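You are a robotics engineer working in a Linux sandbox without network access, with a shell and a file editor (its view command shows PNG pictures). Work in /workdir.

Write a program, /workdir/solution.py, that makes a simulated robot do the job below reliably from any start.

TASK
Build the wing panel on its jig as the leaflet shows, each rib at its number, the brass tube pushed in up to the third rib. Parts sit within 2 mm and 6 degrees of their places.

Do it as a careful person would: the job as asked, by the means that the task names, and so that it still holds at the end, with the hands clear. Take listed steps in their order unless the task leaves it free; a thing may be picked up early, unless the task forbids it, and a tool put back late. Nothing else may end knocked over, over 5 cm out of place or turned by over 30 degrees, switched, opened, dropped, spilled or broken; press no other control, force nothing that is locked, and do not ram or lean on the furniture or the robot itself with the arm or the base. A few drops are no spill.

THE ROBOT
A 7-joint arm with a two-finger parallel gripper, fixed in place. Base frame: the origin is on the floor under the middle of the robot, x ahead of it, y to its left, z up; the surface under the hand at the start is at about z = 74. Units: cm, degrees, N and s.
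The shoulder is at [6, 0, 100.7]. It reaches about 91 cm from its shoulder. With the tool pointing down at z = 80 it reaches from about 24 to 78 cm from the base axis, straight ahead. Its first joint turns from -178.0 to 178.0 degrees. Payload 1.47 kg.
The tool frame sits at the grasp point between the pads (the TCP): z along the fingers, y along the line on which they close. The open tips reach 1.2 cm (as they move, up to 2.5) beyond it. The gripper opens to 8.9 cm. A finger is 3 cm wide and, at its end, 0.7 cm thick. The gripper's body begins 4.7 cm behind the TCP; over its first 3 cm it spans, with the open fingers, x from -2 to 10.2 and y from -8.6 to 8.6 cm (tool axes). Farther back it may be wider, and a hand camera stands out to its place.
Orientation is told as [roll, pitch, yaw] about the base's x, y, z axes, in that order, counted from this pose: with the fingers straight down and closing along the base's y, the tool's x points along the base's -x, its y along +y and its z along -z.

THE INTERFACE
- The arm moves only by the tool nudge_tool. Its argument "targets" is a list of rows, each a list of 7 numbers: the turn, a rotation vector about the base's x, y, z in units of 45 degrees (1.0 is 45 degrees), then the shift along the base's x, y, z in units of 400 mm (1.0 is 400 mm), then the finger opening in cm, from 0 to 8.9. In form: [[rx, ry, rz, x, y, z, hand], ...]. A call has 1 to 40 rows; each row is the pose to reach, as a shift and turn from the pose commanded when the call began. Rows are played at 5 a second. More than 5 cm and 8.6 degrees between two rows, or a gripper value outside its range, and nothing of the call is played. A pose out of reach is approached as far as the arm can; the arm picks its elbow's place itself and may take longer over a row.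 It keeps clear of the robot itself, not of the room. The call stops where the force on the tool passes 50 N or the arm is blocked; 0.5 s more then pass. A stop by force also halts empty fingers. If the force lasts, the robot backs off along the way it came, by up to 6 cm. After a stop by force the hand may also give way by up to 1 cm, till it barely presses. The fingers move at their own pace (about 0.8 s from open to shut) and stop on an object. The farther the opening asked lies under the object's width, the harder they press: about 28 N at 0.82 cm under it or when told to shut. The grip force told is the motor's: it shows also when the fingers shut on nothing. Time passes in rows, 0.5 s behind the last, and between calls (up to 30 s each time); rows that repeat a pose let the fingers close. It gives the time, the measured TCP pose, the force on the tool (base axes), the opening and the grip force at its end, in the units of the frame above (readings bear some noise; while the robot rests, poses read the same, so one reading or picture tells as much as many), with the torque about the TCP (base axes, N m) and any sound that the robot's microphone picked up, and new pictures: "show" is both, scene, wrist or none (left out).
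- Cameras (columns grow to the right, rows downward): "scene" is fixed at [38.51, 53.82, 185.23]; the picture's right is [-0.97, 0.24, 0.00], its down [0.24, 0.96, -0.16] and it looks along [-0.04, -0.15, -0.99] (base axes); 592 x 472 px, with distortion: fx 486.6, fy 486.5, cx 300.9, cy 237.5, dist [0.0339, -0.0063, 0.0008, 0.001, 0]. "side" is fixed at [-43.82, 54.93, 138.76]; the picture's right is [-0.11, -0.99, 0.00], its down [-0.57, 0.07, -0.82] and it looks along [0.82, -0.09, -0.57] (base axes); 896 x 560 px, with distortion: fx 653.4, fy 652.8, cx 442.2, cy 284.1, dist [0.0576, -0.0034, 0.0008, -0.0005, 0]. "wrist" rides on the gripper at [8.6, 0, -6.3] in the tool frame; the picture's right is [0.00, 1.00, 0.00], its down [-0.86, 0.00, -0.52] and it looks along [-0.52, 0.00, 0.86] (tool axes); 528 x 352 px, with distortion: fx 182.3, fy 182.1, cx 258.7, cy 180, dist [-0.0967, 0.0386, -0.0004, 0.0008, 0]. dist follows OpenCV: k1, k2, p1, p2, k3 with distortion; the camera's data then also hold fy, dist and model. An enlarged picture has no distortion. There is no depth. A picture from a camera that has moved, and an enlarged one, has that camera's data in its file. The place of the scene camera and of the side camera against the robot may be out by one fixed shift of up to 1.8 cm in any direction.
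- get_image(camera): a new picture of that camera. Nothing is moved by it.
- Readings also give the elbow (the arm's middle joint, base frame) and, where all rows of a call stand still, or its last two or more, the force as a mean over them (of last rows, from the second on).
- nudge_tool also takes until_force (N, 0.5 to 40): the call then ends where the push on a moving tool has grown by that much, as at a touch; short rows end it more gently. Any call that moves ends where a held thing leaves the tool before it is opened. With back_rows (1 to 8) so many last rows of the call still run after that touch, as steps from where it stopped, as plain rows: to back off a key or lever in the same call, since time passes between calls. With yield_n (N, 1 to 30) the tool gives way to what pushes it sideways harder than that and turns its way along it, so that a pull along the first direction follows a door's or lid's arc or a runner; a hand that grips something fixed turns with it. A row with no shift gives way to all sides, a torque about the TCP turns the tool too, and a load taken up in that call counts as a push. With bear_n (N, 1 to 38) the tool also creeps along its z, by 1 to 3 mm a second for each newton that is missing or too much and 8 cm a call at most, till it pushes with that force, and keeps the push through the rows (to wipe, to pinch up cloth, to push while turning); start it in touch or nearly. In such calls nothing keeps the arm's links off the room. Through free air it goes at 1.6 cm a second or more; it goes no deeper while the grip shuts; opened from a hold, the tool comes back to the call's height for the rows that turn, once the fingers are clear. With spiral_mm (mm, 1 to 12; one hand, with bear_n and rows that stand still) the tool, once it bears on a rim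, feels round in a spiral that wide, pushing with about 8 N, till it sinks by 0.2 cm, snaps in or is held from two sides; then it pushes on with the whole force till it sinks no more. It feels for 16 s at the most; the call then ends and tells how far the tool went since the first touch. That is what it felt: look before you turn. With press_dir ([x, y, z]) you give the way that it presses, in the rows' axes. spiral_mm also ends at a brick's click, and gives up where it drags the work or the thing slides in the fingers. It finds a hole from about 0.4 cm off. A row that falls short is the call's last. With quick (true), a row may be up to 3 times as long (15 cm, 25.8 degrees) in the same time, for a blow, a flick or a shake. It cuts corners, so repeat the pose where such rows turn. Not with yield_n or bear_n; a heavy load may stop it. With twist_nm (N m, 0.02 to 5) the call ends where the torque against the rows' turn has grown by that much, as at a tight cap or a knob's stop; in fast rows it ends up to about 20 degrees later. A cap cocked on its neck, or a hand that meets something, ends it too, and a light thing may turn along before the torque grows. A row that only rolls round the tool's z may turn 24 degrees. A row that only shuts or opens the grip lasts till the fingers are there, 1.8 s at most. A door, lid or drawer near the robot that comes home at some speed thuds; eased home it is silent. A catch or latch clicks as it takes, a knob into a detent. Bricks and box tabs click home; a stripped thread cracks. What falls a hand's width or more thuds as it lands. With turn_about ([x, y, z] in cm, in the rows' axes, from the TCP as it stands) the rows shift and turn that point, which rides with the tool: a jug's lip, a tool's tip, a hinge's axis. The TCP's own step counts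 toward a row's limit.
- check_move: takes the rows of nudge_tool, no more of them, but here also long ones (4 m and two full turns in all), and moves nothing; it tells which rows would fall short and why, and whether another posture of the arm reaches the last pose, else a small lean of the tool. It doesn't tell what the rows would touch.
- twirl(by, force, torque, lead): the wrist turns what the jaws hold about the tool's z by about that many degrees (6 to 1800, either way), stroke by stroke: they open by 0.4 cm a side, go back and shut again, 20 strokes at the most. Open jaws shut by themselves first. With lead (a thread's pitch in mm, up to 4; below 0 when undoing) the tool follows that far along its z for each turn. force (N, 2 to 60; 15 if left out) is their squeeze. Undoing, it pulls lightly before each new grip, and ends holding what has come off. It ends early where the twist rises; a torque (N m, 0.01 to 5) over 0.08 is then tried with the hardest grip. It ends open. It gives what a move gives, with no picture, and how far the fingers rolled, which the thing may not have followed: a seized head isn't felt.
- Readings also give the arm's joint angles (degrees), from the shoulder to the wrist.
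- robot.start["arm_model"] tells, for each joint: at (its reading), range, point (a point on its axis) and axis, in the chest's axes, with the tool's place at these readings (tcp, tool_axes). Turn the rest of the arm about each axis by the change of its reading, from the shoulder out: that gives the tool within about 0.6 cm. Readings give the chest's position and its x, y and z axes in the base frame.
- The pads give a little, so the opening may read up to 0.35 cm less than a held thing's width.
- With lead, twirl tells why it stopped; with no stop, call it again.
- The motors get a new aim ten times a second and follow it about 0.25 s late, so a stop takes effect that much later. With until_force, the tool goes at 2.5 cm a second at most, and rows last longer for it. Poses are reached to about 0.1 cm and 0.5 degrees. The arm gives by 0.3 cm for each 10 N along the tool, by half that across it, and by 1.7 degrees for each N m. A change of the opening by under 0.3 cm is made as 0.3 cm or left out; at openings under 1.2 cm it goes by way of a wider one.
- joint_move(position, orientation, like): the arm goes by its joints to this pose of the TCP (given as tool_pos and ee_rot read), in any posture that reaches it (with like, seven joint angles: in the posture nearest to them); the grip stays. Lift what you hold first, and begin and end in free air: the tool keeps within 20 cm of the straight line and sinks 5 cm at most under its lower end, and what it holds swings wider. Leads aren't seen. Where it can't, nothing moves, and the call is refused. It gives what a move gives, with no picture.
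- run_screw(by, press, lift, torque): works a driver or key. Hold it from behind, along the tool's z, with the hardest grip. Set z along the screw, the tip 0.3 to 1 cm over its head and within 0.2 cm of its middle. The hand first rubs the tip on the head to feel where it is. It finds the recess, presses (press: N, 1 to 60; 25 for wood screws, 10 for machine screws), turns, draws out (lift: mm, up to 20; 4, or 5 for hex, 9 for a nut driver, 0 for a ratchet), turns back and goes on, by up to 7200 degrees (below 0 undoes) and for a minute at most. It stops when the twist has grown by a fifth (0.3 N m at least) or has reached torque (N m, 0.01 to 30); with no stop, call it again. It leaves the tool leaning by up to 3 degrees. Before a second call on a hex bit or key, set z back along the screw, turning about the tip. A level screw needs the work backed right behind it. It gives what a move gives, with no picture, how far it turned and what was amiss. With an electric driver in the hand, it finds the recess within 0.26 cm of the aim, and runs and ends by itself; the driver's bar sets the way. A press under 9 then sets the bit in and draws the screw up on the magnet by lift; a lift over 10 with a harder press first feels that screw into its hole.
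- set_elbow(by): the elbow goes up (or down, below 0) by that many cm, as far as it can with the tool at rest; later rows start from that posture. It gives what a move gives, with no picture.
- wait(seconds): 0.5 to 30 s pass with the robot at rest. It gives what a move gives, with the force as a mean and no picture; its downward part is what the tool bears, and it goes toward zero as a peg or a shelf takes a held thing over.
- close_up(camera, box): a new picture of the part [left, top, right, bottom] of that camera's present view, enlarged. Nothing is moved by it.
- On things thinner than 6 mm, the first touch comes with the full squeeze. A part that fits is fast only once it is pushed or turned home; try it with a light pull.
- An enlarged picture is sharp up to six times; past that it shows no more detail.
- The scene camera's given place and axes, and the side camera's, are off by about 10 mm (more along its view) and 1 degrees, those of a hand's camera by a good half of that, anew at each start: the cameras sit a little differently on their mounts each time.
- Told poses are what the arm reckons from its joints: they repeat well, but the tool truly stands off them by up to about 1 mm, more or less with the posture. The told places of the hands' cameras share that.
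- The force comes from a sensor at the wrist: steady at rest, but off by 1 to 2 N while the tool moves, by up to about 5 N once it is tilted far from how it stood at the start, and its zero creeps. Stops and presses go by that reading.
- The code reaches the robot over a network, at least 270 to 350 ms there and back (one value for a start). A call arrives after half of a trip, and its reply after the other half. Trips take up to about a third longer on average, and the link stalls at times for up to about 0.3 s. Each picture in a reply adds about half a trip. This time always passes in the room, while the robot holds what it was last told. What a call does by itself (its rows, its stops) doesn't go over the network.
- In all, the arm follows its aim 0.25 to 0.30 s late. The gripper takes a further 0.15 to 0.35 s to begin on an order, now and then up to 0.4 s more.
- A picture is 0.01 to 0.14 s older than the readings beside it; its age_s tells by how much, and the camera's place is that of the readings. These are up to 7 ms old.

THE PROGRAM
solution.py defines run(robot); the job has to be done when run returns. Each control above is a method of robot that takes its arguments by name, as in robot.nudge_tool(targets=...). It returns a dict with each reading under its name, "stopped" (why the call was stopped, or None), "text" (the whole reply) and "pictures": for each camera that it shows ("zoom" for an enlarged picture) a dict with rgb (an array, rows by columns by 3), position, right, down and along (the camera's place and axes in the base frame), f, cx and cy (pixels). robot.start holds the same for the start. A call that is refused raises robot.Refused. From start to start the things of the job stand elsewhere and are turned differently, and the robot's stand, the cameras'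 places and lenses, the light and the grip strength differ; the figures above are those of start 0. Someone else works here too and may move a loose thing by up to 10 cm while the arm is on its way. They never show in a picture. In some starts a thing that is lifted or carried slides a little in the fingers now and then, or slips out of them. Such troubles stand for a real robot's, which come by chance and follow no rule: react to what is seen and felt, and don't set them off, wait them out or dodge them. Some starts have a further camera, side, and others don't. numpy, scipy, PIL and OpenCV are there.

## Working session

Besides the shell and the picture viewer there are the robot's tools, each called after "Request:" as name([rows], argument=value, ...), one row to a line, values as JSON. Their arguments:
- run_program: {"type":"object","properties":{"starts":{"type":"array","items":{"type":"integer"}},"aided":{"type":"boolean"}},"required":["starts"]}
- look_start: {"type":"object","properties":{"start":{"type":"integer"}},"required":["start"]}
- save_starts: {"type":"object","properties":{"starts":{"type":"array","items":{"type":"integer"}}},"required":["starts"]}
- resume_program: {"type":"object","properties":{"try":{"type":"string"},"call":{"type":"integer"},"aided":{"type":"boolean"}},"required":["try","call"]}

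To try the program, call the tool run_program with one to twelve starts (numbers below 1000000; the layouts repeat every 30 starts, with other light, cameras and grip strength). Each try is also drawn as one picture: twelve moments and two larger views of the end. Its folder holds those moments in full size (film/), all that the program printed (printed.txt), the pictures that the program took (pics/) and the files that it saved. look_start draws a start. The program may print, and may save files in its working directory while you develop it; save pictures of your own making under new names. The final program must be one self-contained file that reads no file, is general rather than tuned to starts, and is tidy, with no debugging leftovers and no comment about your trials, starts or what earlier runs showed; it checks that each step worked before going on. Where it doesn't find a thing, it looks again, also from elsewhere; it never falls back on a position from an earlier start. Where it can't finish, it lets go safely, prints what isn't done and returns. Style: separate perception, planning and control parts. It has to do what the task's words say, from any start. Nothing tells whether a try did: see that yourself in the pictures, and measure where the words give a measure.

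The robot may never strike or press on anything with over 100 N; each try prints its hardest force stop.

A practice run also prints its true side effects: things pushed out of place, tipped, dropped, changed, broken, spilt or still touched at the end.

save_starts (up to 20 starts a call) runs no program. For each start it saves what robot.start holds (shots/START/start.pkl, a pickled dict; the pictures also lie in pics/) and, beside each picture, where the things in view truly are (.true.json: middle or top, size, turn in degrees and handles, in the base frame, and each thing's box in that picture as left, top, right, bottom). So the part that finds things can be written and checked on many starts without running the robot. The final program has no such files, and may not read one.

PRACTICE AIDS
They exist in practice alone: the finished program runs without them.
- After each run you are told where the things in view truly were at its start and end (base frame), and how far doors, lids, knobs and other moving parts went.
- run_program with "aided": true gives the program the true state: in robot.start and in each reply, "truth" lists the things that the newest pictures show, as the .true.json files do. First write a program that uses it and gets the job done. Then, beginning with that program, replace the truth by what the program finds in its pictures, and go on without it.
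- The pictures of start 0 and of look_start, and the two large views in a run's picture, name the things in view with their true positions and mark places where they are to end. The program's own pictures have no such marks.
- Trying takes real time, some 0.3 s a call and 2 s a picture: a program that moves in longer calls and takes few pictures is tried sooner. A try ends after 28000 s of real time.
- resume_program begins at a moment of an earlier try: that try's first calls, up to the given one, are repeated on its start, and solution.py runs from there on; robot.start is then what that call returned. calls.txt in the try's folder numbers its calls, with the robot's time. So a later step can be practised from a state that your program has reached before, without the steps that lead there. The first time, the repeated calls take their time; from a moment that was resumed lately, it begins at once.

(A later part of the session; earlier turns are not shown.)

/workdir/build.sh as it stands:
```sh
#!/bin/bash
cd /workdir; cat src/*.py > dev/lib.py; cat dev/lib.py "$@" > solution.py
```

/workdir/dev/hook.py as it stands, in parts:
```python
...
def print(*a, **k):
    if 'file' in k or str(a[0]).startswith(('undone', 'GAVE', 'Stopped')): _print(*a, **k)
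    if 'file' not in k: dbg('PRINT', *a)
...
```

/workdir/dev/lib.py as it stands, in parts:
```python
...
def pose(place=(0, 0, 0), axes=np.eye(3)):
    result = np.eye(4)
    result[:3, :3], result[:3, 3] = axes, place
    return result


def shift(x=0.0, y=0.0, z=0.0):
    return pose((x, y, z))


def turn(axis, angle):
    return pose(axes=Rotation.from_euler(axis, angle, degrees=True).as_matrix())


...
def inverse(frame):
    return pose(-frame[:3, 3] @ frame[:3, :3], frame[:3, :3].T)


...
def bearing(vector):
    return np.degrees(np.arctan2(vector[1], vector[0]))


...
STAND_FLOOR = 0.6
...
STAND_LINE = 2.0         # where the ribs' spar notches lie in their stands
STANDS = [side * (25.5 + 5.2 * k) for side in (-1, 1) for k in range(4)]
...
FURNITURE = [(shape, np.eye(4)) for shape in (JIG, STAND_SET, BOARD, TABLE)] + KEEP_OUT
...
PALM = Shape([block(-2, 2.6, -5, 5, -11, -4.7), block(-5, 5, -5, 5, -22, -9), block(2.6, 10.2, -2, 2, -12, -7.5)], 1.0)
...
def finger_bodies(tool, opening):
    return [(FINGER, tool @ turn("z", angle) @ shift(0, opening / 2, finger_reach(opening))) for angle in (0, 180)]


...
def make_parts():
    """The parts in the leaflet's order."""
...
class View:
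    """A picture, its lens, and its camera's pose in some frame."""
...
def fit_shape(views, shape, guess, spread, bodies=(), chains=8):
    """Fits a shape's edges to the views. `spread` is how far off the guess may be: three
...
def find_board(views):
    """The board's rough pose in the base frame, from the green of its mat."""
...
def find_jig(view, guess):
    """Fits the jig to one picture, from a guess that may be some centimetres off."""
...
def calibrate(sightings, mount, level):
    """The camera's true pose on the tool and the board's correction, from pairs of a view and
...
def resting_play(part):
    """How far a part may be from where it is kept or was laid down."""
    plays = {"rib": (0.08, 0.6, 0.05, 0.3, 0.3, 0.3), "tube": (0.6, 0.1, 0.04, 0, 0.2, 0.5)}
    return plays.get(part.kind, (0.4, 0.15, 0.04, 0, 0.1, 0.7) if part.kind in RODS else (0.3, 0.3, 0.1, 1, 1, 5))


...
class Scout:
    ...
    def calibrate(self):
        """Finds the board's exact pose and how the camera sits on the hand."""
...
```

View /workdir/v/m.png

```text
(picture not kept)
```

```bash
cd /workdir; cat src/30_track.py; sed -n 1,195p src/20_kit.py; nproc
```

```text
# ======================================================================================
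# Perception: pictures and outline fitting
# ======================================================================================

class View:
    """A picture, its lens, and its camera's pose in some frame."""

    def __init__(self, picture):
        self.image = np.asarray(picture["rgb"], np.float32)
        self.focal = np.array([picture["f"], picture.get("fy", picture["f"])])
        self.centre = np.array([picture["cx"], picture["cy"]]) - 0.5      # counted from the first pixel's middle
        self.distortion = picture.get("dist")
        self.size = np.array(self.image.shape[1::-1])
        axes = Rotation.from_matrix(np.c_[picture["right"], picture["down"], picture["along"]]).as_matrix()
        self.told = pose(picture["position"], axes)     # in the base frame, as the robot tells it
        self.camera = self.told
        self.tool = None                                # the tool's pose, for the hand's camera
        self.screens = []                               # the gripper's bodies, seen from the camera

    def pixels(self, local):
        """Pixels of points given in the camera's frame."""
        flat = local[..., :2] / np.maximum(local[..., 2:], 0.1)
        if self.distortion is not None:
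            k1, k2, p1, p2, k3 = self.distortion
            x, y = np.moveaxis(np.clip(flat, -4, 4), -1, 0)
            r2 = x * x + y * y
            gain = 1 + r2 * (k1 + r2 * (k2 + r2 * k3))
            flat = np.stack([x * gain + 2 * p1 * x * y + p2 * (r2 + 2 * x * x),
                             y * gain + p1 * (r2 + 2 * y * y) + 2 * p2 * x * y], axis=-1)
        return flat * self.focal + self.centre

    def project(self, points):
        return self.pixels(carry(inverse(self.camera), points))

    def within(self, points, border=3):
        local = carry(inverse(self.camera), points)
        pixels = self.pixels(local)
        return (local[..., 2] > 1) & ((pixels > border) & (pixels < self.size - 1 - border)).all(axis=-1)

    def sees(self, points, bodies=()):
        """Which points are in the picture and hidden neither by the gripper nor by the bodies."""
        seen = self.within(points)
        eye = self.camera[:3, 3]
        lifted = points + 0.03 * unit(eye - points)
        for shape, frame in [*bodies, *((shape, self.camera @ frame) for shape, frame in self.screens)]:
            back = inverse(frame)
            seen[seen] = ~shape.hides(carry(back, lifted[seen]), carry(back, eye))
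        return seen

    def colours(self, pixels):
        grid = np.asarray(pixels, np.float32)
        return cv2.remap(self.image, grid[..., 0], grid[..., 1], cv2.INTER_LINEAR, borderMode=cv2.BORDER_REPLICATE)


class EdgeScan:
    """Colour steps found across a shape's visible edges, in one or more views. A small motion
    has seven numbers here: three shifts, three turns, and the pixels by which the contour seems
    grown, as it does against a darker or brighter ground."""
    STEP = 0.5          # pixels between samples
    FAINT = 2.5         # colour change per pixel that counts as half an edge

    def __init__(self, views, shape, frame, bodies, spread):
        self.views = views
        picked = [self._pick(view, shape, frame, bodies) for view in views]
        self.chosen, along, outward = zip(*picked)
        self.points = [shape.points[chosen] for chosen in self.chosen]
        self.pixels, along = self._project(frame), np.vstack(along)
        self.normals, self.count = along[:, ::-1] * (1, -1), len(along)
        slopes = [self.offsets(frame @ motion(step)) * 100 for step in np.eye(6) / 100]
        self.slopes = np.c_[np.transpose(slopes), np.sign((np.vstack(outward) * self.normals).sum(axis=1))]
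        if self.count:
            wanted = 2.5 * np.percentile(np.linalg.norm(self.slopes[:, :6] * spread, axis=1), 97) + 4
            self._scan(along, int(min(wanted, 90) / self.STEP))

    @staticmethod
    def _pick(view, shape, frame, bodies):
        """Visible edge points about three pixels apart, the edges' directions in the picture,
        and for points on the contour the way out of it."""
        contour, crease = shape.outline(carry(inverse(frame), view.camera[:3, 3]))
        chosen = np.flatnonzero(contour | crease)
        chosen = chosen[view.within(carry(frame, shape.points[chosen]))]
        points, pixels = shape.points[chosen], view.project(carry(frame, shape.points[chosen]))
        along = view.project(carry(frame, points + shape.strides[chosen] / 10)) - pixels
        outward = view.project(carry(frame, points + (shape.left + shape.right)[chosen] / 100)) - pixels
        keep = np.diff(np.floor(np.cumsum(np.minimum(np.linalg.norm(along, axis=1) * 10 / 3, 1))), prepend=0) > 0
        keep[keep] = view.sees(carry(frame, points[keep]), [*bodies, (shape, frame)])
        return chosen[keep], unit(along[keep]), (outward * contour[chosen, None])[keep]

    def _project(self, frame):
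        return np.vstack([view.project(carry(frame, points)) for view, points in zip(self.views, self.points)])

    def _scan(self, along, half):
        self.across = np.arange(-half, half + 1) * self.STEP
        line = self.pixels[:, None] + self.across[:, None] * self.normals[:, None]
        cuts = np.cumsum([len(points) for points in self.points])[:-1]
        lanes = [zip(self.views, np.split(line + k * along[:, None], cuts)) for k in (-2, -1, 0, 1, 2)]
        samples = [np.vstack([view.colours(pixels) for view, pixels in lane if len(pixels)]) for lane in lanes]
        colours = np.mean(samples, axis=0)
        change = ndimage.gaussian_filter1d(colours, 0.8 / self.STEP, axis=1, order=1, mode="nearest") / self.STEP
        self.contrast = np.sqrt((change ** 2).mean(axis=2))
        around = ndimage.maximum_filter1d(self.contrast, 7, axis=1)
        self.peaks = (self.contrast / (around + 1e-6)) ** 4 * around ** 2 / (around ** 2 + self.FAINT ** 2)
        self.peaks[:, [0, -1]] = 0

    def offsets(self, frame):
        """How far the edge points move, across the edges, when the shape takes that pose."""
        return ((self._project(frame) - self.pixels) * self.normals).sum(axis=1)

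    def emphasis(self, spread):
        """Weights that give a say to the few edges which alone show some way of moving."""
        rows = self.slopes * spread
        leverage = (rows @ np.linalg.inv(rows.T @ rows + 9 * np.eye(7)) * rows).sum(axis=1)
        weights = 1 + np.minimum(leverage * self.count / 7, 8)
        return weights / weights.sum()

    def support(self, offsets, blurs):
        """For rows of offsets, how near each edge point comes to a colour step."""
        levels = np.rint(np.log2(np.clip(blurs, 0.5, 16))).astype(int)
        peaks = np.zeros_like(self.peaks)
        for level in np.unique(levels):
            peaks[levels == level] = 2 ** (max(level, 0) / 2) * ndimage.gaussian_filter1d(
                self.peaks[levels == level], 2.0 ** level / self.STEP, axis=1, mode="constant")
        peaks[:, [0, -1]] = 0
        columns = np.clip((offsets - self.across[0]) / self.STEP + 0.5, 0, len(self.across) - 1).astype(np.int32)
        return peaks[np.arange(self.count), columns]

    def marks(self, expected, width):
        """The colour step next to each expected offset, and a weight for it."""
        span = np.arange(-7, 8) + np.rint((expected[:, None] - self.across[0]) / self.STEP).astype(int)
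        rows, span = np.arange(self.count)[:, None], np.clip(span, 1, len(self.across) - 2)
        before, at, after = (self.contrast[rows, span + k] for k in (-1, 0, 1))
        summit = np.clip((after - before) / (2 * (2 * at - before - after) + 1e-6), -0.5, 0.5)
        places = self.across[span] + self.STEP * summit
        weights = self.peaks[rows, span] * (at >= np.maximum(before, after))
        best = (weights * np.exp(-0.5 * ((places - expected[:, None]) / width) ** 2)).argmax(axis=1)
        return places[rows[:, 0], best], weights[rows[:, 0], best]


@dataclass
class Fit:
    pose: np.ndarray
    match: float = 0.0          # the share of the visible edges that the pictures bear out
    count: int = 0              # the number of visible edge points


def search_motions(scan, spread, weights, chains):
    """Motions of about the given spread, in units of it, that lay the edges on colour steps."""
    dice = np.random.default_rng(0)
    rows = (scan.slopes * spread).astype(np.float32)
    stiffness = (rows.T * weights) @ rows
    best = np.zeros((chains, 7))
    for sweep in np.geomspace(max(1.0, np.sqrt(np.trace(stiffness))), 0.3, 7):
        jump = np.linalg.cholesky(np.linalg.inv(np.eye(7) / 1.5 + stiffness / sweep ** 2)).T
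        trials = best[:, None] + dice.normal(size=(chains, 250, 7)) @ jump * (spread > 0)
        trials[:, 0] = best
        support = scan.support(trials.astype(np.float32) @ rows.T, 0.25 * np.linalg.norm(rows @ jump.T, axis=1))
        scores = support @ weights - 0.003 * (trials ** 2).sum(axis=2)
        best = trials[np.arange(chains), scores.argmax(axis=1)]
    return best


def polish_motion(scan, spread, weights, start, before):
    """The nearest best motion, in units of the spread, and its match."""
    rows, step = scan.slopes * spread, start
    for width in (1.2, 0.9, 0.7, 0.7):
        marks, strength = scan.marks(rows @ step, width)
        trust = weights * scan.count * strength / (1 + ((rows @ step - marks) / (0.7 * width)) ** 2) ** 2
        step = np.linalg.solve((rows.T * trust) @ rows + 3 * np.eye(7), (rows.T * trust) @ marks - 3 * before)
    return step, weights @ (strength * np.exp(-0.5 * ((rows @ step - marks) / 0.9) ** 2))


def fit_shape(views, shape, guess, spread, bodies=(), chains=8):
    """Fits a shape's edges to the views. `spread` is how far off the guess may be: three
    shifts and three turns in the shape's own axes, zero for what is known."""
    spread, fit = np.r_[spread, 0.5], Fit(guess)
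    for share, tries in ((1.0, chains), (0.25, 2), (0.0, 0)) if views else ():
        scan = EdgeScan(views, shape, fit.pose, bodies, share * spread[:6])
        if scan.count < 3:
            return Fit(guess)
        weights = scan.emphasis(spread)
        before = np.divide(np.r_[step_of(inverse(guess) @ fit.pose), 0], spread, out=np.zeros(7), where=spread > 0)
        starts = [np.zeros(7), *(share * search_motions(scan, share * spread, weights, tries) if tries else ())]
        step, match = max((polish_motion(scan, spread, weights, start, before) for start in starts),
                          key=lambda pair: pair[1] - 0.003 * ((before + pair[0]) ** 2).sum())
        fit = Fit(fit.pose @ motion((step * spread)[:6]), match, scan.count)
    return fit


def fit_widening(views, shape, guess, spread, bodies):
    """Fits near the guess, and farther from it if that leaves many edges unexplained."""
    near = fit_shape(views, shape, guess, spread, bodies)
    far = fit_shape(views, shape, guess, 3 * np.array(spread), bodies, chains=30) if near.match < 0.7 else near
    return far if far.match > near.match + 0.04 else near


def fit_ends(views, shape, frame, bodies):
    """Slides a rod along itself until its end faces lie where the views show them."""
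    ends = shape.detail(np.abs(shape.points[:, 0]) > shape.most[0] - 0.01)
    fit = fit_shape(views, ends, frame, (0.5, 0.02, 0.02, 0, 0, 0), bodies, chains=30)
    return Fit(frame @ shift(x=(inverse(frame) @ fit.pose)[0, 3]), fit.match, fit.count)


def fit_part(views, part, guess, spread, bodies):
    """Fits a part near the guess. A rod counts as found only if its ends are."""
    if part.kind not in LONG:
        return fit_widening(views, part.shape, guess, spread, bodies)
    fit = fit_widening(views, part.shape, guess, np.r_[0, spread[1:]], bodies)
    ends = fit_ends(views, part.shape, fit.pose, bodies)
    return Fit(ends.pose, min(fit.match, ends.match + 0.15), fit.count) if ends.count else fit


def hole_offset(view, rib, tube, frame):
    """Where a rib's hole lies against the tip of the tube, which is held at that pose just before it;
    None if the view doesn't show both."""
    spread = (0, 0.12, 0.12, 0, 0, 0)
    tip = fit_shape([view], tube.shape.detail(tube.shape.points[:, 0] > tube.shape.most[0] - 0.4), frame, spread)
    rim = rib.shape.detail(np.linalg.norm(rib.shape.points[:, 1:] - TUBE_HOLE, axis=1) < 0.4)
    hole = fit_shape([view], rim, rib.seat, spread, [(tube.shape, tip.pose)])
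    if min(tip.match, hole.match) < 0.3:
        return None
    return carry(hole.pose, (0, *TUBE_HOLE)) - carry(tip.pose, (tube.shape.most[0], 0, 0))


def crossing(views, points, shares):
    """The point that agrees best with one line of sight from each view."""
    rays = [unit(point - view.camera[:3, 3]) for point, view in zip(points, views)]
    weights = [share * (np.eye(3) - 0.95 * np.outer(ray, ray)) for share, ray in zip(shares, rays)]
    return np.linalg.solve(sum(weights), sum(weight @ point for weight, point in zip(weights, points)))


def fit_apart(views, shape, guess, spread, bodies=()):
    """Fits a small shape to each view by itself, as the views' places disagree a little."""
    fits = [fit_shape([view], shape, guess, spread, bodies) for view in views]
    shares = np.array([fit.match * fit.count for fit in fits]) + 1e-6
    axes = Rotation.from_matrix([fit.pose[:3, :3] for fit in fits]).mean(shares).as_matrix()
    count = sum(fit.count for fit in fits)
    place = crossing(views, [fit.pose[:3, 3] for fit in fits], shares)
    return Fit(pose(place, axes), shares.sum() / max(count, 1), count)


# ======================================================================================
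# The kit and the gripper
# ======================================================================================

MAT_HEIGHT = 75.5        # the mat over the floor, as a first guess
TABLE_Z = -1.5
BENCH_END = 57.0
JIG_TOP = 1.6
SLOT_FLOOR = 2.6         # the ribs and the lower spar rest at this height
SPAR_LINE = 3.3
RIB_PITCH = 4.5
RIB_THICKNESS = 0.3
STAND_FLOOR = 0.6
STAND_TOP = 1.2
STAND_WIDTH = 1.36
STAND_LINE = 2.0         # where the ribs' spar notches lie in their stands
STANDS = [side * (25.5 + 5.2 * k) for side in (-1, 1) for k in range(4)]
RACK_TOP = 1.2
FINGER_WIDTH = 3.1
WIDE_OPEN = 8.9
CRADLE = (-32.0, -11.0, 1.4)
TUBE_HOLE = (-1.6, 1.1)
FRONT_NOTCH, MAIN_NOTCH, REAR_NOTCH, MOUNT_NOTCH = (-3.1, 1.5), (0.0, 1.82), (4.2, 1.0), (2.1, 1.22)


def station(index):
    return (index - 3.5) * RIB_PITCH


def rib_tail(index):
    return 12.5 - 0.75 * index


def fork(middle, slot, width, foot, floor, top, flare=0.15):
    """The outline of a block with a flared slot."""
    half = [(slot / 2, floor), (slot / 2, top - 0.25), (slot / 2 + flare, top), (width / 2, top), (width / 2, foot)]
    return [(middle + u, v) for u, v in half] + [(middle - u, v) for u, v in reversed(half)]


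def rib_shape(index):
    """A rib; its origin is the middle of the lower spar notch's mouth."""
    tail = rib_tail(index)
    aft = np.linspace(0, 1, 11)
    brow = [(-4.0, 1.69), (-3.3, 2.03), (-2.4, 2.21), (-1.4, 2.35)]
    crest = np.vstack([brow, np.c_[aft * tail, 2.4 - 2 * aft ** 1.72]])

    def top(y):
        return np.interp(y, *crest.T)

    notches = [(*FRONT_NOTCH, 0.54), (*MAIN_NOTCH, 0.64), (*REAR_NOTCH, 0.54)]
    if index in (3, 4):
        notches.append((*MOUNT_NOTCH, 2.04))
    back = [[tuple(corner)] for corner in crest
            if all(abs(corner[0] - y) > width / 2 + 0.11 for y, _, width in notches)]
    for y, floor, width in notches:
        walls = []
        for side in (-1, 1):
            wall, lip = y + side * width / 2, y + side * (width / 2 + 0.1)
            flared = side * y <= 0
            rim = [(lip, top(lip)), (wall, top(lip) - 0.17)] if flared else [(wall, top(wall))]
            walls += (rim + [(wall, floor)])[::-side]
        back.append(walls)
    belly = [(tail, 0), (0.42, 0), (0.32, 0.15), (0.32, 0.6), (-0.32, 0.6), (-0.32, 0.15), (-0.42, 0),
             (-3.9, 0), (-4.4, 0.25), (-4.6, 0.75), (-4.35, 1.35)]
    holes = [circle(*TUBE_HOLE, 0.35, 28)] if index < 2 else []
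    outline = belly + [corner for piece in sorted(back) for corner in piece]
    return Shape([Prism("yzx", outline, -RIB_THICKNESS / 2, RIB_THICKNESS / 2, holes)], 0.15)


def rod_shape(side):
    return Shape([Prism("yzx", oblong(-side / 2, side / 2, -side / 2, side / 2), -18, 18)], 0.15)


def mount_shape():
    """The mount; its origin is the middle of its bounding box, like the servo's."""
    window = [oblong(-1.18, 1.18, -0.63, 0.63)]
    return Shape([Prism("xyz", oblong(-2.6, 2.6, -1, 1), 0.25, 0.55, window),
                  Prism("xyz", oblong(-2.05, 2.05, -1, 1), -0.55, 0.25, window)], 0.1)


def servo_shape():
    """The servo, with its hub toward +x."""
    case = [block(-1.15, 1.15, -0.48, 0.48, -1.24, 0.88), block(-1.03, 1.03, -0.6, 0.6, -1.24, 0.88),
            block(-1.03, 1.03, -0.48, 0.48, -1.4, 1.0)]
    labels, flange = block(-0.91, 0.91, -0.605, 0.605, -1.21, -0.2), block(-1.6, 1.6, -0.55, 0.55, 0.03, 0.18)
    hub = [Prism("xyz", circle(0.5, 0, 0.51), 1.0, 1.26), Prism("xyz", circle(0.5, 0, 0.58), 1.26, 1.36)]
    return Shape([*case, labels, flange, *hub], 0.08)


def jig_shape():
    prisms = [block(-19.5, 19.5, -3.5, 16.5, 0, JIG_TOP)]
    for index in range(8):
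        clip = fork(station(index), 0.34, 1.34, JIG_TOP, SLOT_FLOOR, 3.3)
        for y in (SPAR_LINE - 3.8, SPAR_LINE + rib_tail(index) - 1.4):
            prisms.append(Prism("xzy", clip, y - 0.5, y + 0.5))
    for side in (-1, 1):
        prisms.append(Prism("yzx", fork(SPAR_LINE, 0.64, 1.44, JIG_TOP, SLOT_FLOOR, 3.3), side * 16.9, side * 17.9))
        prisms.append(Prism("xyz", oblong(side * 18.3 - 0.25, side * 18.3 + 0.25, 2.58, 4.02), JIG_TOP, 3.27))
    return Shape(prisms, 0.25)


def stands_shape():
    """The ribs' stands, the rods' rack and the tube's cradle."""
    prisms = [Prism("xzy", fork(x, 0.36, STAND_WIDTH, 0, STAND_FLOOR, STAND_TOP), y - 0.6, y + 0.6)
              for x in STANDS for y in (-1.0, 7.6)]
    prisms += [block(x - 0.6, x + 0.6, -16.4, -4.8, 0, RACK_TOP) for x in (-13, 13)]
    prisms += [Prism("yzx", fork(-11, 0.66, 1.44, 0, 1.1, 1.55), x - 0.4, x + 0.4) for x in (-36, -28)]
    return Shape(prisms, 0.3)


JIG = jig_shape()
STAND_SET = stands_shape()
BOARD = Shape([block(-45, 45, -17, 17, TABLE_Z, 0)], 0.5)
TABLE = Shape([block(-80, 80, -18.5, 50, TABLE_Z - 3, TABLE_Z)], 5.0)
LEAFLET = Shape([Prism("yzx", [(19, TABLE_Z), (32, 30), (45, 30), (45, TABLE_Z)], -25, 26)], 1.0)
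RAG = Shape([block(36, 62, 19, 46, TABLE_Z, 8)], 1.0)
LAMP = Shape([Prism("xyz", [(-56.5, 4.3), (-48.5, 8.5), (-46.7, 17), (-62, 30), (-75, 20)], 19.5, 44)], 1.0)
SHELF = Shape([block(-15, 15, -70, 60, -20, 90)], 5.0)
KEEP_OUT = [(LEAFLET, np.eye(4)), (RAG, np.eye(4)), (LAMP, np.eye(4)), (SHELF, shift(x=-82)), (SHELF, shift(x=82))]
FURNITURE = [(shape, np.eye(4)) for shape in (JIG, STAND_SET, BOARD, TABLE)] + KEEP_OUT


def ground_height(x, y):
    on_board = (np.abs(x) < 45) & (np.abs(y) < 17)
    on_jig = (np.abs(x) < 19.5) & (np.abs(y - 6.5) < 10)
    return np.where(on_jig, JIG_TOP, np.where(on_board, 0.0, TABLE_Z))


def finger_reach(opening):
    """How far the finger tips reach beyond the grasp point."""
    return float(np.interp(opening, (0, 1, 2, 3.5, 5, 7, 8.9), (2.5, 2.55, 2.57, 2.52, 2.35, 1.92, 1.2)))


def finger_shape():
    """One finger; its origin is the middle of the pad's front edge, and y points outward."""
    backing = [(0.7, 0), (1.35, -1.2), (1.35, -4.2), (0.7, -4.2)]
    knuckle = [(0.35, -3.9), (1.65, -3.9), (1.9, -4.7), (4.6, -5.8), (4.6, -7.4), (0.35, -7.4)]
    pad = block(-FINGER_WIDTH / 2, FINGER_WIDTH / 2, 0, 0.7, -5.3, 0)
    return Shape([pad, Prism("yzx", backing, -1.15, 1.15), Prism("yzx", knuckle, -1.7, 1.7)], 0.2)


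FINGER = finger_shape()
PALM = Shape([block(-2, 2.6, -5, 5, -11, -4.7), block(-5, 5, -5, 5, -22, -9), block(2.6, 10.2, -2, 2, -12, -7.5)], 1.0)
CAMERA_BODY = Shape([block(7, 10.2, -2.2, 2.2, -9, -4.7)], 1.0)
WRIST = Shape([block(-6, 6, -6, 6, -31, -22)], 2.0)


def finger_bodies(tool, opening):
    return [(FINGER, tool @ turn("z", angle) @ shift(0, opening / 2, finger_reach(opening))) for angle in (0, 180)]


def gripper_bodies(tool, opening):
    return finger_bodies(tool, opening) + [(PALM, tool), (CAMERA_BODY, tool), (WRIST, tool)]


RODS = ("spar", "stringer")
LONG = (*RODS, "tube")
SMALL = ("mount", "servo")
WOODEN = ("rib", "spar", "mount")


@dataclass(eq=False)
class Part:
    name: str
    kind: str
    shape: Shape
    seat: np.ndarray            # where it is to end
    pose: np.ndarray = None     # where it was last seen, if it isn't in the fingers
    trace: np.ndarray = None    # the pose at which to look first when it is missing
    done: bool = False
    visited: tuple = ()         # the poses from which it has been picked up


def surroundings(parts, without=None):
    """All that stands on the table, as far as it is known."""
    return FURNITURE + [(part.shape, part.pose) for part in parts if part is not without and part.pose is not None]


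def make_parts():
    """The parts in the leaflet's order."""
    def on_ribs(x, spot, lift):
        return shift(x, SPAR_LINE + spot[0], SLOT_FLOOR + spot[1] + lift)

    spar, stringer = rod_shape(0.6), rod_shape(0.5)
    tube = Shape([Prism("yzx", circle(0, 0, 0.3, 24), -6, 6)], 0.15)
    ribs = [Part(f"rib W{k + 1}", "rib", rib_shape(k), on_ribs(station(k), (0, 0), 0)) for k in range(8)]
    return [Part("lower spar", "spar", spar, on_ribs(0, (0, 0), 0.3)), *ribs,
            Part("servo mount", "mount", mount_shape(), on_ribs(0, MOUNT_NOTCH, -0.25)),
            Part("servo", "servo", servo_shape(), on_ribs(0, MOUNT_NOTCH, 0.28)),
            Part("rear stringer", "stringer", stringer, on_ribs(0, REAR_NOTCH, 0.25)),
            Part("front stringer", "stringer", stringer, on_ribs(0, FRONT_NOTCH, 0.25)),
            Part("upper spar", "spar", spar, on_ribs(0, MAIN_NOTCH, 0.3)),
            Part("joiner tube", "tube", tube, on_ribs(station(2) - RIB_THICKNESS / 2 - 6, TUBE_HOLE, 0))]


2
```

```bash
cd /workdir; ./build.sh >/dev/null; cat > dev/y1.py <<'EOF'
"""recalibrate saved runs offline and store the rib survey views"""
import sys, glob, json, os, pickle
sys.path.insert(0, '/workdir/dev')
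from lib import *
from PIL import Image
from multiprocessing import Pool
def load(f):
    d = json.load(open(f[:-3] + 'json')); d['rgb'] = np.array(Image.open(f).convert('RGB')); return View(d)
TM = pose((8.6, 0, -6.3), Rotation.from_matrix(np.c_[(0, 1, 0), (-.857, 0, -.515), (-.515, 0, .857)]).as_matrix())
def place(v, board, mount):
    v.tool = inverse(board) @ v.told @ inverse(TM); v.camera = v.tool @ mount
    v.screens = finger_bodies(inverse(mount), 9.1) + [(PALM, inverse(mount))]; return v
def prep(run):
    fs = sorted(glob.glob(f'{run}/pics/*.png'), key=lambda f: int(os.path.basename(f).split('_')[0]))
    start = [load(f) for f in fs if os.path.basename(f).startswith('000')]
    wr = [f for f in fs if 'wrist' in f][1:8]; zs = [f for f in fs if 'zoom' in f][:9]
    board = find_board(start); fit = find_jig(place(load(wr[0]), board, TM), np.eye(4))
    board = board @ shift(*fit.pose[:3, 3]) @ turn('z', bearing(fit.pose[:3, 0]))
    s = [(v, find_jig(v, np.eye(4))) for v in (place(load(f), board, TM) for f in wr[1:])]
    mount, c = calibrate([(v, f.pose) for v, f in s if f.match > .45], TM, 75.5 - board[2, 3]); board = board @ c
    out = {}
    for f in zs:
        v = place(load(f), board, mount); e = v.camera[:3, 3]; p = e + v.camera[:3, 2] * (1.8 - e[2]) / v.camera[2, 2]
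        for pair in np.reshape(STANDS, (-1, 2)):
            if abs(p[0] - pair.mean()) < 3 and abs(p[1] - 6) < 3 and pair[0] not in out: out.update({x: f for x in pair})
    return os.path.basename(run), board, mount, out
if __name__ == '__main__':
    runs = sorted(r for p in ('025', '027', '028', '030', '032') for r in glob.glob(f'/workdir/runs/{p}_*'))
    with Pool(2) as pool: res = pool.map(prep, runs)
    pickle.dump(res, open('/workdir/dev/ribviews.pkl', 'wb'))
    print([(r[0][4:], len(r[3])) for r in res])
EOF
export OMP_NUM_THREADS=1 OPENBLAS_NUM_THREADS=1; time python3 dev/y1.py
```

```text
[('start10', 8), ('start11', 8), ('start12', 8), ('start13', 8), ('start14', 8), ('start15', 8), ('start16', 8), ('start17', 8), ('start18', 8), ('start19', 8), ('start20', 8), ('start21', 8), ('start125', 8), ('start127', 8), ('start22', 8), ('start23', 8), ('start24', 8), ('start25', 8), ('start26', 8), ('start27', 8), ('start28', 8), ('start29', 8), ('start120', 8), ('start121', 8), ('start122', 8), ('start123', 8), ('start124', 8), ('start126', 8), ('start128', 8), ('start129', 8), ('start53', 8), ('start83', 8), ('start130', 8), ('start131', 8), ('start133', 8), ('start135', 8), ('start137', 8), ('start139', 8), ('start142', 8), ('start143', 8), ('start145', 8), ('start147', 8), ('start149', 8), ('start152', 8)]
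real	4m31.256s
user	7m42.116s
sys	0m14.998s
```

```bash
cd /workdir; cat > dev/y2.py <<'EOF'
from y1 import *
ribs = [p for p in make_parts() if p.kind == 'rib']
TRUE = dict(zip(np.round(STANDS, 1), (5, 2, 7, 3, 8, 1, 6, 4)))
def job(r):
    name, board, mount, files = r; out = {}
    for x, f in files.items():
        v = place(load(f), board, mount)
        out[x] = [fit_shape([v], rib.shape, shift(x, STAND_LINE, STAND_FLOOR), resting_play(rib), FURNITURE) for rib in ribs]
    return {x: [(f.pose, f.match) for f in fs] for x, fs in out.items()}
if __name__ == '__main__':
    res = pickle.load(open('/workdir/dev/ribviews.pkl', 'rb'))
    with Pool(2) as pool: fits = pool.map(job, res)
    pickle.dump(fits, open('/workdir/dev/ribfits.pkl', 'wb'))
    for r, fs in zip(res, fits):
        row = []
        for x, f in fs.items():
            m = np.array([a[1] for a in f]); k = TRUE[round(x, 1)] - 1
            row.append((x, f'W{k+1} {m[k]:.2f} {m[k]-np.delete(m,k).max():+.2f}'))
        print(f'{r[0][4:]:9}', ' | '.join(t for _, t in sorted(row)))
EOF
export OMP_NUM_THREADS=1 OPENBLAS_NUM_THREADS=1; cd dev; time python3 y2.py
```

```text
start10   W3 0.86 +0.09 | W7 0.84 +0.08 | W2 0.85 +0.06 | W5 0.82 +0.15 | W8 0.82 +0.18 | W1 0.86 +0.05 | W6 0.84 +0.13 | W4 0.82 +0.11
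start11   W3 0.79 +0.07 | W7 0.83 +0.06 | W2 0.86 +0.04 | W5 0.84 +0.15 | W8 0.82 +0.17 | W1 0.85 +0.04 | W6 0.80 +0.09 | W4 0.83 +0.10
start12   W3 0.66 +0.05 | W7 0.76 +0.01 | W2 0.75 +0.01 | W5 0.84 +0.11 | W8 0.84 +0.18 | W1 0.86 +0.04 | W6 0.82 +0.11 | W4 0.82 +0.13
start13   W3 0.66 +0.03 | W7 0.77 +0.01 | W2 0.81 +0.02 | W5 0.82 +0.14 | W8 0.80 +0.17 | W1 0.83 +0.05 | W6 0.83 +0.11 | W4 0.79 +0.09
start14   W3 0.72 +0.03 | W7 0.81 +0.01 | W2 0.81 +0.01 | W5 0.87 +0.12 | W8 0.83 +0.16 | W1 0.85 +0.04 | W6 0.83 +0.11 | W4 0.81 +0.08
start15   W3 0.86 +0.13 | W7 0.83 +0.09 | W2 0.84 +0.06 | W5 0.83 +0.15 | W8 0.84 +0.17 | W1 0.85 +0.05 | W6 0.82 +0.10 | W4 0.81 +0.12
start16   W3 0.77 +0.08 | W7 0.79 +0.06 | W2 0.82 +0.06 | W5 0.81 +0.15 | W8 0.82 +0.17 | W1 0.86 +0.08 | W6 0.82 +0.13 | W4 0.82 +0.14
start17   W3 0.69 +0.04 | W7 0.80 +0.00 | W2 0.80 +0.01 | W5 0.84 +0.12 | W8 0.82 +0.17 | W1 0.84 +0.03 | W6 0.82 +0.11 | W4 0.80 +0.10
start18   W3 0.68 +0.03 | W7 0.78 +0.00 | W2 0.76 -0.00 | W5 0.85 +0.13 | W8 0.84 +0.18 | W1 0.84 +0.05 | W6 0.82 +0.11 | W4 0.81 +0.12
start19   W3 0.83 +0.06 | W7 0.86 +0.08 | W2 0.85 +0.05 | W5 0.85 +0.15 | W8 0.82 +0.17 | W1 0.87 +0.04 | W6 0.84 +0.11 | W4 0.82 +0.11
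start20   W3 0.69 +0.04 | W7 0.79 -0.00 | W2 0.82 +0.01 | W5 0.84 +0.11 | W8 0.82 +0.16 | W1 0.85 +0.06 | W6 0.80 +0.09 | W4 0.79 +0.08
start21   W3 0.70 +0.04 | W7 0.73 -0.01 | W2 0.71 +0.01 | W5 0.80 +0.11 | W8 0.81 +0.17 | W1 0.84 +0.04 | W6 0.81 +0.10 | W4 0.80 +0.10
start125  W3 0.67 +0.04 | W7 0.78 +0.01 | W2 0.84 +0.04 | W5 0.82 +0.14 | W8 0.83 +0.17 | W1 0.85 +0.02 | W6 0.82 +0.11 | W4 0.80 +0.12
start127  W3 0.84 +0.09 | W7 0.85 +0.09 | W2 0.85 +0.05 | W5 0.84 +0.16 | W8 0.80 +0.14 | W1 0.85 +0.06 | W6 0.82 +0.13 | W4 0.83 +0.13
start22   W3 0.78 +0.07 | W7 0.79 +0.01 | W2 0.72 +0.00 | W5 0.82 +0.10 | W8 0.83 +0.17 | W1 0.85 +0.03 | W6 0.82 +0.11 | W4 0.82 +0.12
start23   W3 0.80 +0.07 | W7 0.82 +0.06 | W2 0.85 +0.05 | W5 0.85 +0.16 | W8 0.84 +0.17 | W1 0.88 +0.06 | W6 0.85 +0.11 | W4 0.82 +0.11
start24   W3 0.76 +0.02 | W7 0.83 +0.07 | W2 0.84 +0.07 | W5 0.79 +0.14 | W8 0.83 +0.17 | W1 0.86 +0.05 | W6 0.81 +0.10 | W4 0.83 +0.13
start25   W3 0.69 +0.03 | W7 0.75 -0.00 | W2 0.79 +0.00 | W5 0.78 +0.10 | W8 0.80 +0.15 | W1 0.85 +0.06 | W6 0.81 +0.10 | W4 0.79 +0.09
start26   W3 0.77 +0.08 | W7 0.71 +0.01 | W2 0.68 +0.01 | W5 0.82 +0.06 | W8 0.85 +0.18 | W1 0.86 +0.05 | W6 0.81 +0.11 | W4 0.82 +0.12
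start27   W3 0.72 +0.03 | W7 0.79 +0.00 | W2 0.78 +0.01 | W5 0.84 +0.10 | W8 0.82 +0.16 | W1 0.85 +0.02 | W6 0.82 +0.10 | W4 0.81 +0.10
start28   W3 0.78 +0.08 | W7 0.81 +0.06 | W2 0.82 +0.06 | W5 0.79 +0.14 | W8 0.81 +0.16 | W1 0.84 +0.04 | W6 0.81 +0.11 | W4 0.80 +0.13
start29   W3 0.68 +0.03 | W7 0.74 +0.00 | W2 0.81 +0.03 | W5 0.82 +0.14 | W8 0.82 +0.17 | W1 0.83 +0.04 | W6 0.81 +0.11 | W4 0.78 +0.10
start120  W3 0.77 +0.06 | W7 0.83 +0.02 | W2 0.84 +0.02 | W5 0.88 +0.12 | W8 0.83 +0.18 | W1 0.85 +0.02 | W6 0.86 +0.12 | W4 0.83 +0.10
start121  W3 0.88 +0.09 | W7 0.86 +0.07 | W2 0.86 +0.04 | W5 0.86 +0.13 | W8 0.84 +0.17 | W1 0.85 +0.04 | W6 0.86 +0.12 | W4 0.85 +0.11
start122  W3 0.82 +0.08 | W7 0.83 +0.08 | W2 0.86 +0.03 | W5 0.83 +0.13 | W8 0.83 +0.17 | W1 0.84 +0.03 | W6 0.82 +0.11 | W4 0.81 +0.10
start123  W3 0.82 +0.08 | W7 0.83 +0.06 | W2 0.85 +0.04 | W5 0.83 +0.14 | W8 0.83 +0.16 | W1 0.84 +0.03 | W6 0.83 +0.11 | W4 0.81 +0.11
start124  W3 0.60 +0.05 | W7 0.73 -0.01 | W2 0.82 +0.04 | W5 0.81 +0.15 | W8 0.81 +0.18 | W1 0.83 +0.06 | W6 0.81 +0.12 | W4 0.78 +0.10
start126  W3 0.85 +0.08 | W7 0.85 +0.08 | W2 0.87 +0.04 | W5 0.85 +0.13 | W8 0.83 +0.15 | W1 0.87 +0.03 | W6 0.85 +0.12 | W4 0.81 +0.11
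start128  W3 0.83 +0.09 | W7 0.83 +0.08 | W2 0.85 +0.07 | W5 0.80 +0.14 | W8 0.83 +0.18 | W1 0.83 +0.03 | W6 0.82 +0.12 | W4 0.80 +0.12
start129  W3 0.72 +0.05 | W7 0.77 +0.00 | W2 0.79 +0.02 | W5 0.85 +0.12 | W8 0.82 +0.17 | W1 0.85 +0.03 | W6 0.82 +0.10 | W4 0.81 +0.09
start53   W3 0.83 +0.08 | W7 0.87 +0.08 | W2 0.86 +0.05 | W5 0.84 +0.16 | W8 0.84 +0.18 | W1 0.88 +0.06 | W6 0.84 +0.11 | W4 0.84 +0.13
start83   W3 0.80 +0.07 | W7 0.83 +0.06 | W2 0.85 +0.05 | W5 0.82 +0.13 | W8 0.82 +0.17 | W1 0.87 +0.04 | W6 0.82 +0.10 | W4 0.83 +0.09
start130  W3 0.79 +0.08 | W7 0.78 +0.05 | W2 0.84 +0.07 | W5 0.81 +0.14 | W8 0.83 +0.17 | W1 0.85 +0.04 | W6 0.83 +0.13 | W4 0.83 +0.12
start131  W3 0.76 +0.04 | W7 0.88 +0.03 | W2 0.87 +0.04 | W5 0.87 +0.12 | W8 0.82 +0.16 | W1 0.86 +0.04 | W6 0.83 +0.12 | W4 0.82 +0.09
start133  W3 0.68 +0.04 | W7 0.72 +0.01 | W2 0.74 +0.01 | W5 0.83 +0.10 | W8 0.83 +0.17 | W1 0.84 +0.05 | W6 0.83 +0.11 | W4 0.81 +0.12
start135  W3 0.71 +0.06 | W7 0.79 +0.07 | W2 0.78 +0.08 | W5 0.75 +0.12 | W8 0.81 +0.16 | W1 0.84 +0.05 | W6 0.81 +0.11 | W4 0.80 +0.10
start137  W3 0.74 +0.04 | W7 0.76 -0.00 | W2 0.75 +0.02 | W5 0.84 +0.12 | W8 0.83 +0.17 | W1 0.86 +0.06 | W6 0.83 +0.11 | W4 0.81 +0.10
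start139  W3 0.77 +0.05 | W7 0.82 +0.07 | W2 0.83 +0.03 | W5 0.80 +0.12 | W8 0.82 +0.15 | W1 0.86 +0.04 | W6 0.81 +0.10 | W4 0.82 +0.11
start142  W3 0.67 +0.03 | W7 0.80 +0.00 | W2 0.81 -0.00 | W5 0.83 +0.11 | W8 0.79 +0.16 | W1 0.84 +0.05 | W6 0.81 +0.11 | W4 0.79 +0.09
start143  W3 0.80 +0.08 | W7 0.82 +0.09 | W2 0.85 +0.05 | W5 0.81 +0.15 | W8 0.85 +0.18 | W1 0.86 +0.04 | W6 0.84 +0.11 | W4 0.82 +0.11
start145  W3 0.72 +0.04 | W7 0.76 +0.00 | W2 0.78 +0.02 | W5 0.84 +0.12 | W8 0.84 +0.18 | W1 0.86 +0.07 | W6 0.84 +0.12 | W4 0.81 +0.11
start147  W3 0.00 +0.00 | W7 0.00 +0.00 | W2 0.00 +0.00 | W5 0.00 +0.00 | W8 0.00 +0.00 | W1 0.00 +0.00 | W6 0.00 +0.00 | W4 0.00 +0.00
start149  W3 0.69 +0.05 | W7 0.82 +0.02 | W2 0.83 +0.02 | W5 0.87 +0.12 | W8 0.84 +0.17 | W1 0.85 +0.02 | W6 0.84 +0.11 | W4 0.82 +0.11
start152  W3 0.81 +0.07 | W7 0.84 +0.06 | W2 0.85 +0.03 | W5 0.83 +0.13 | W8 0.83 +0.17 | W1 0.85 +0.04 | W6 0.81 +0.10 | W4 0.82 +0.10
real	2m24.206s
user	4m15.588s
sys	0m13.005s
```

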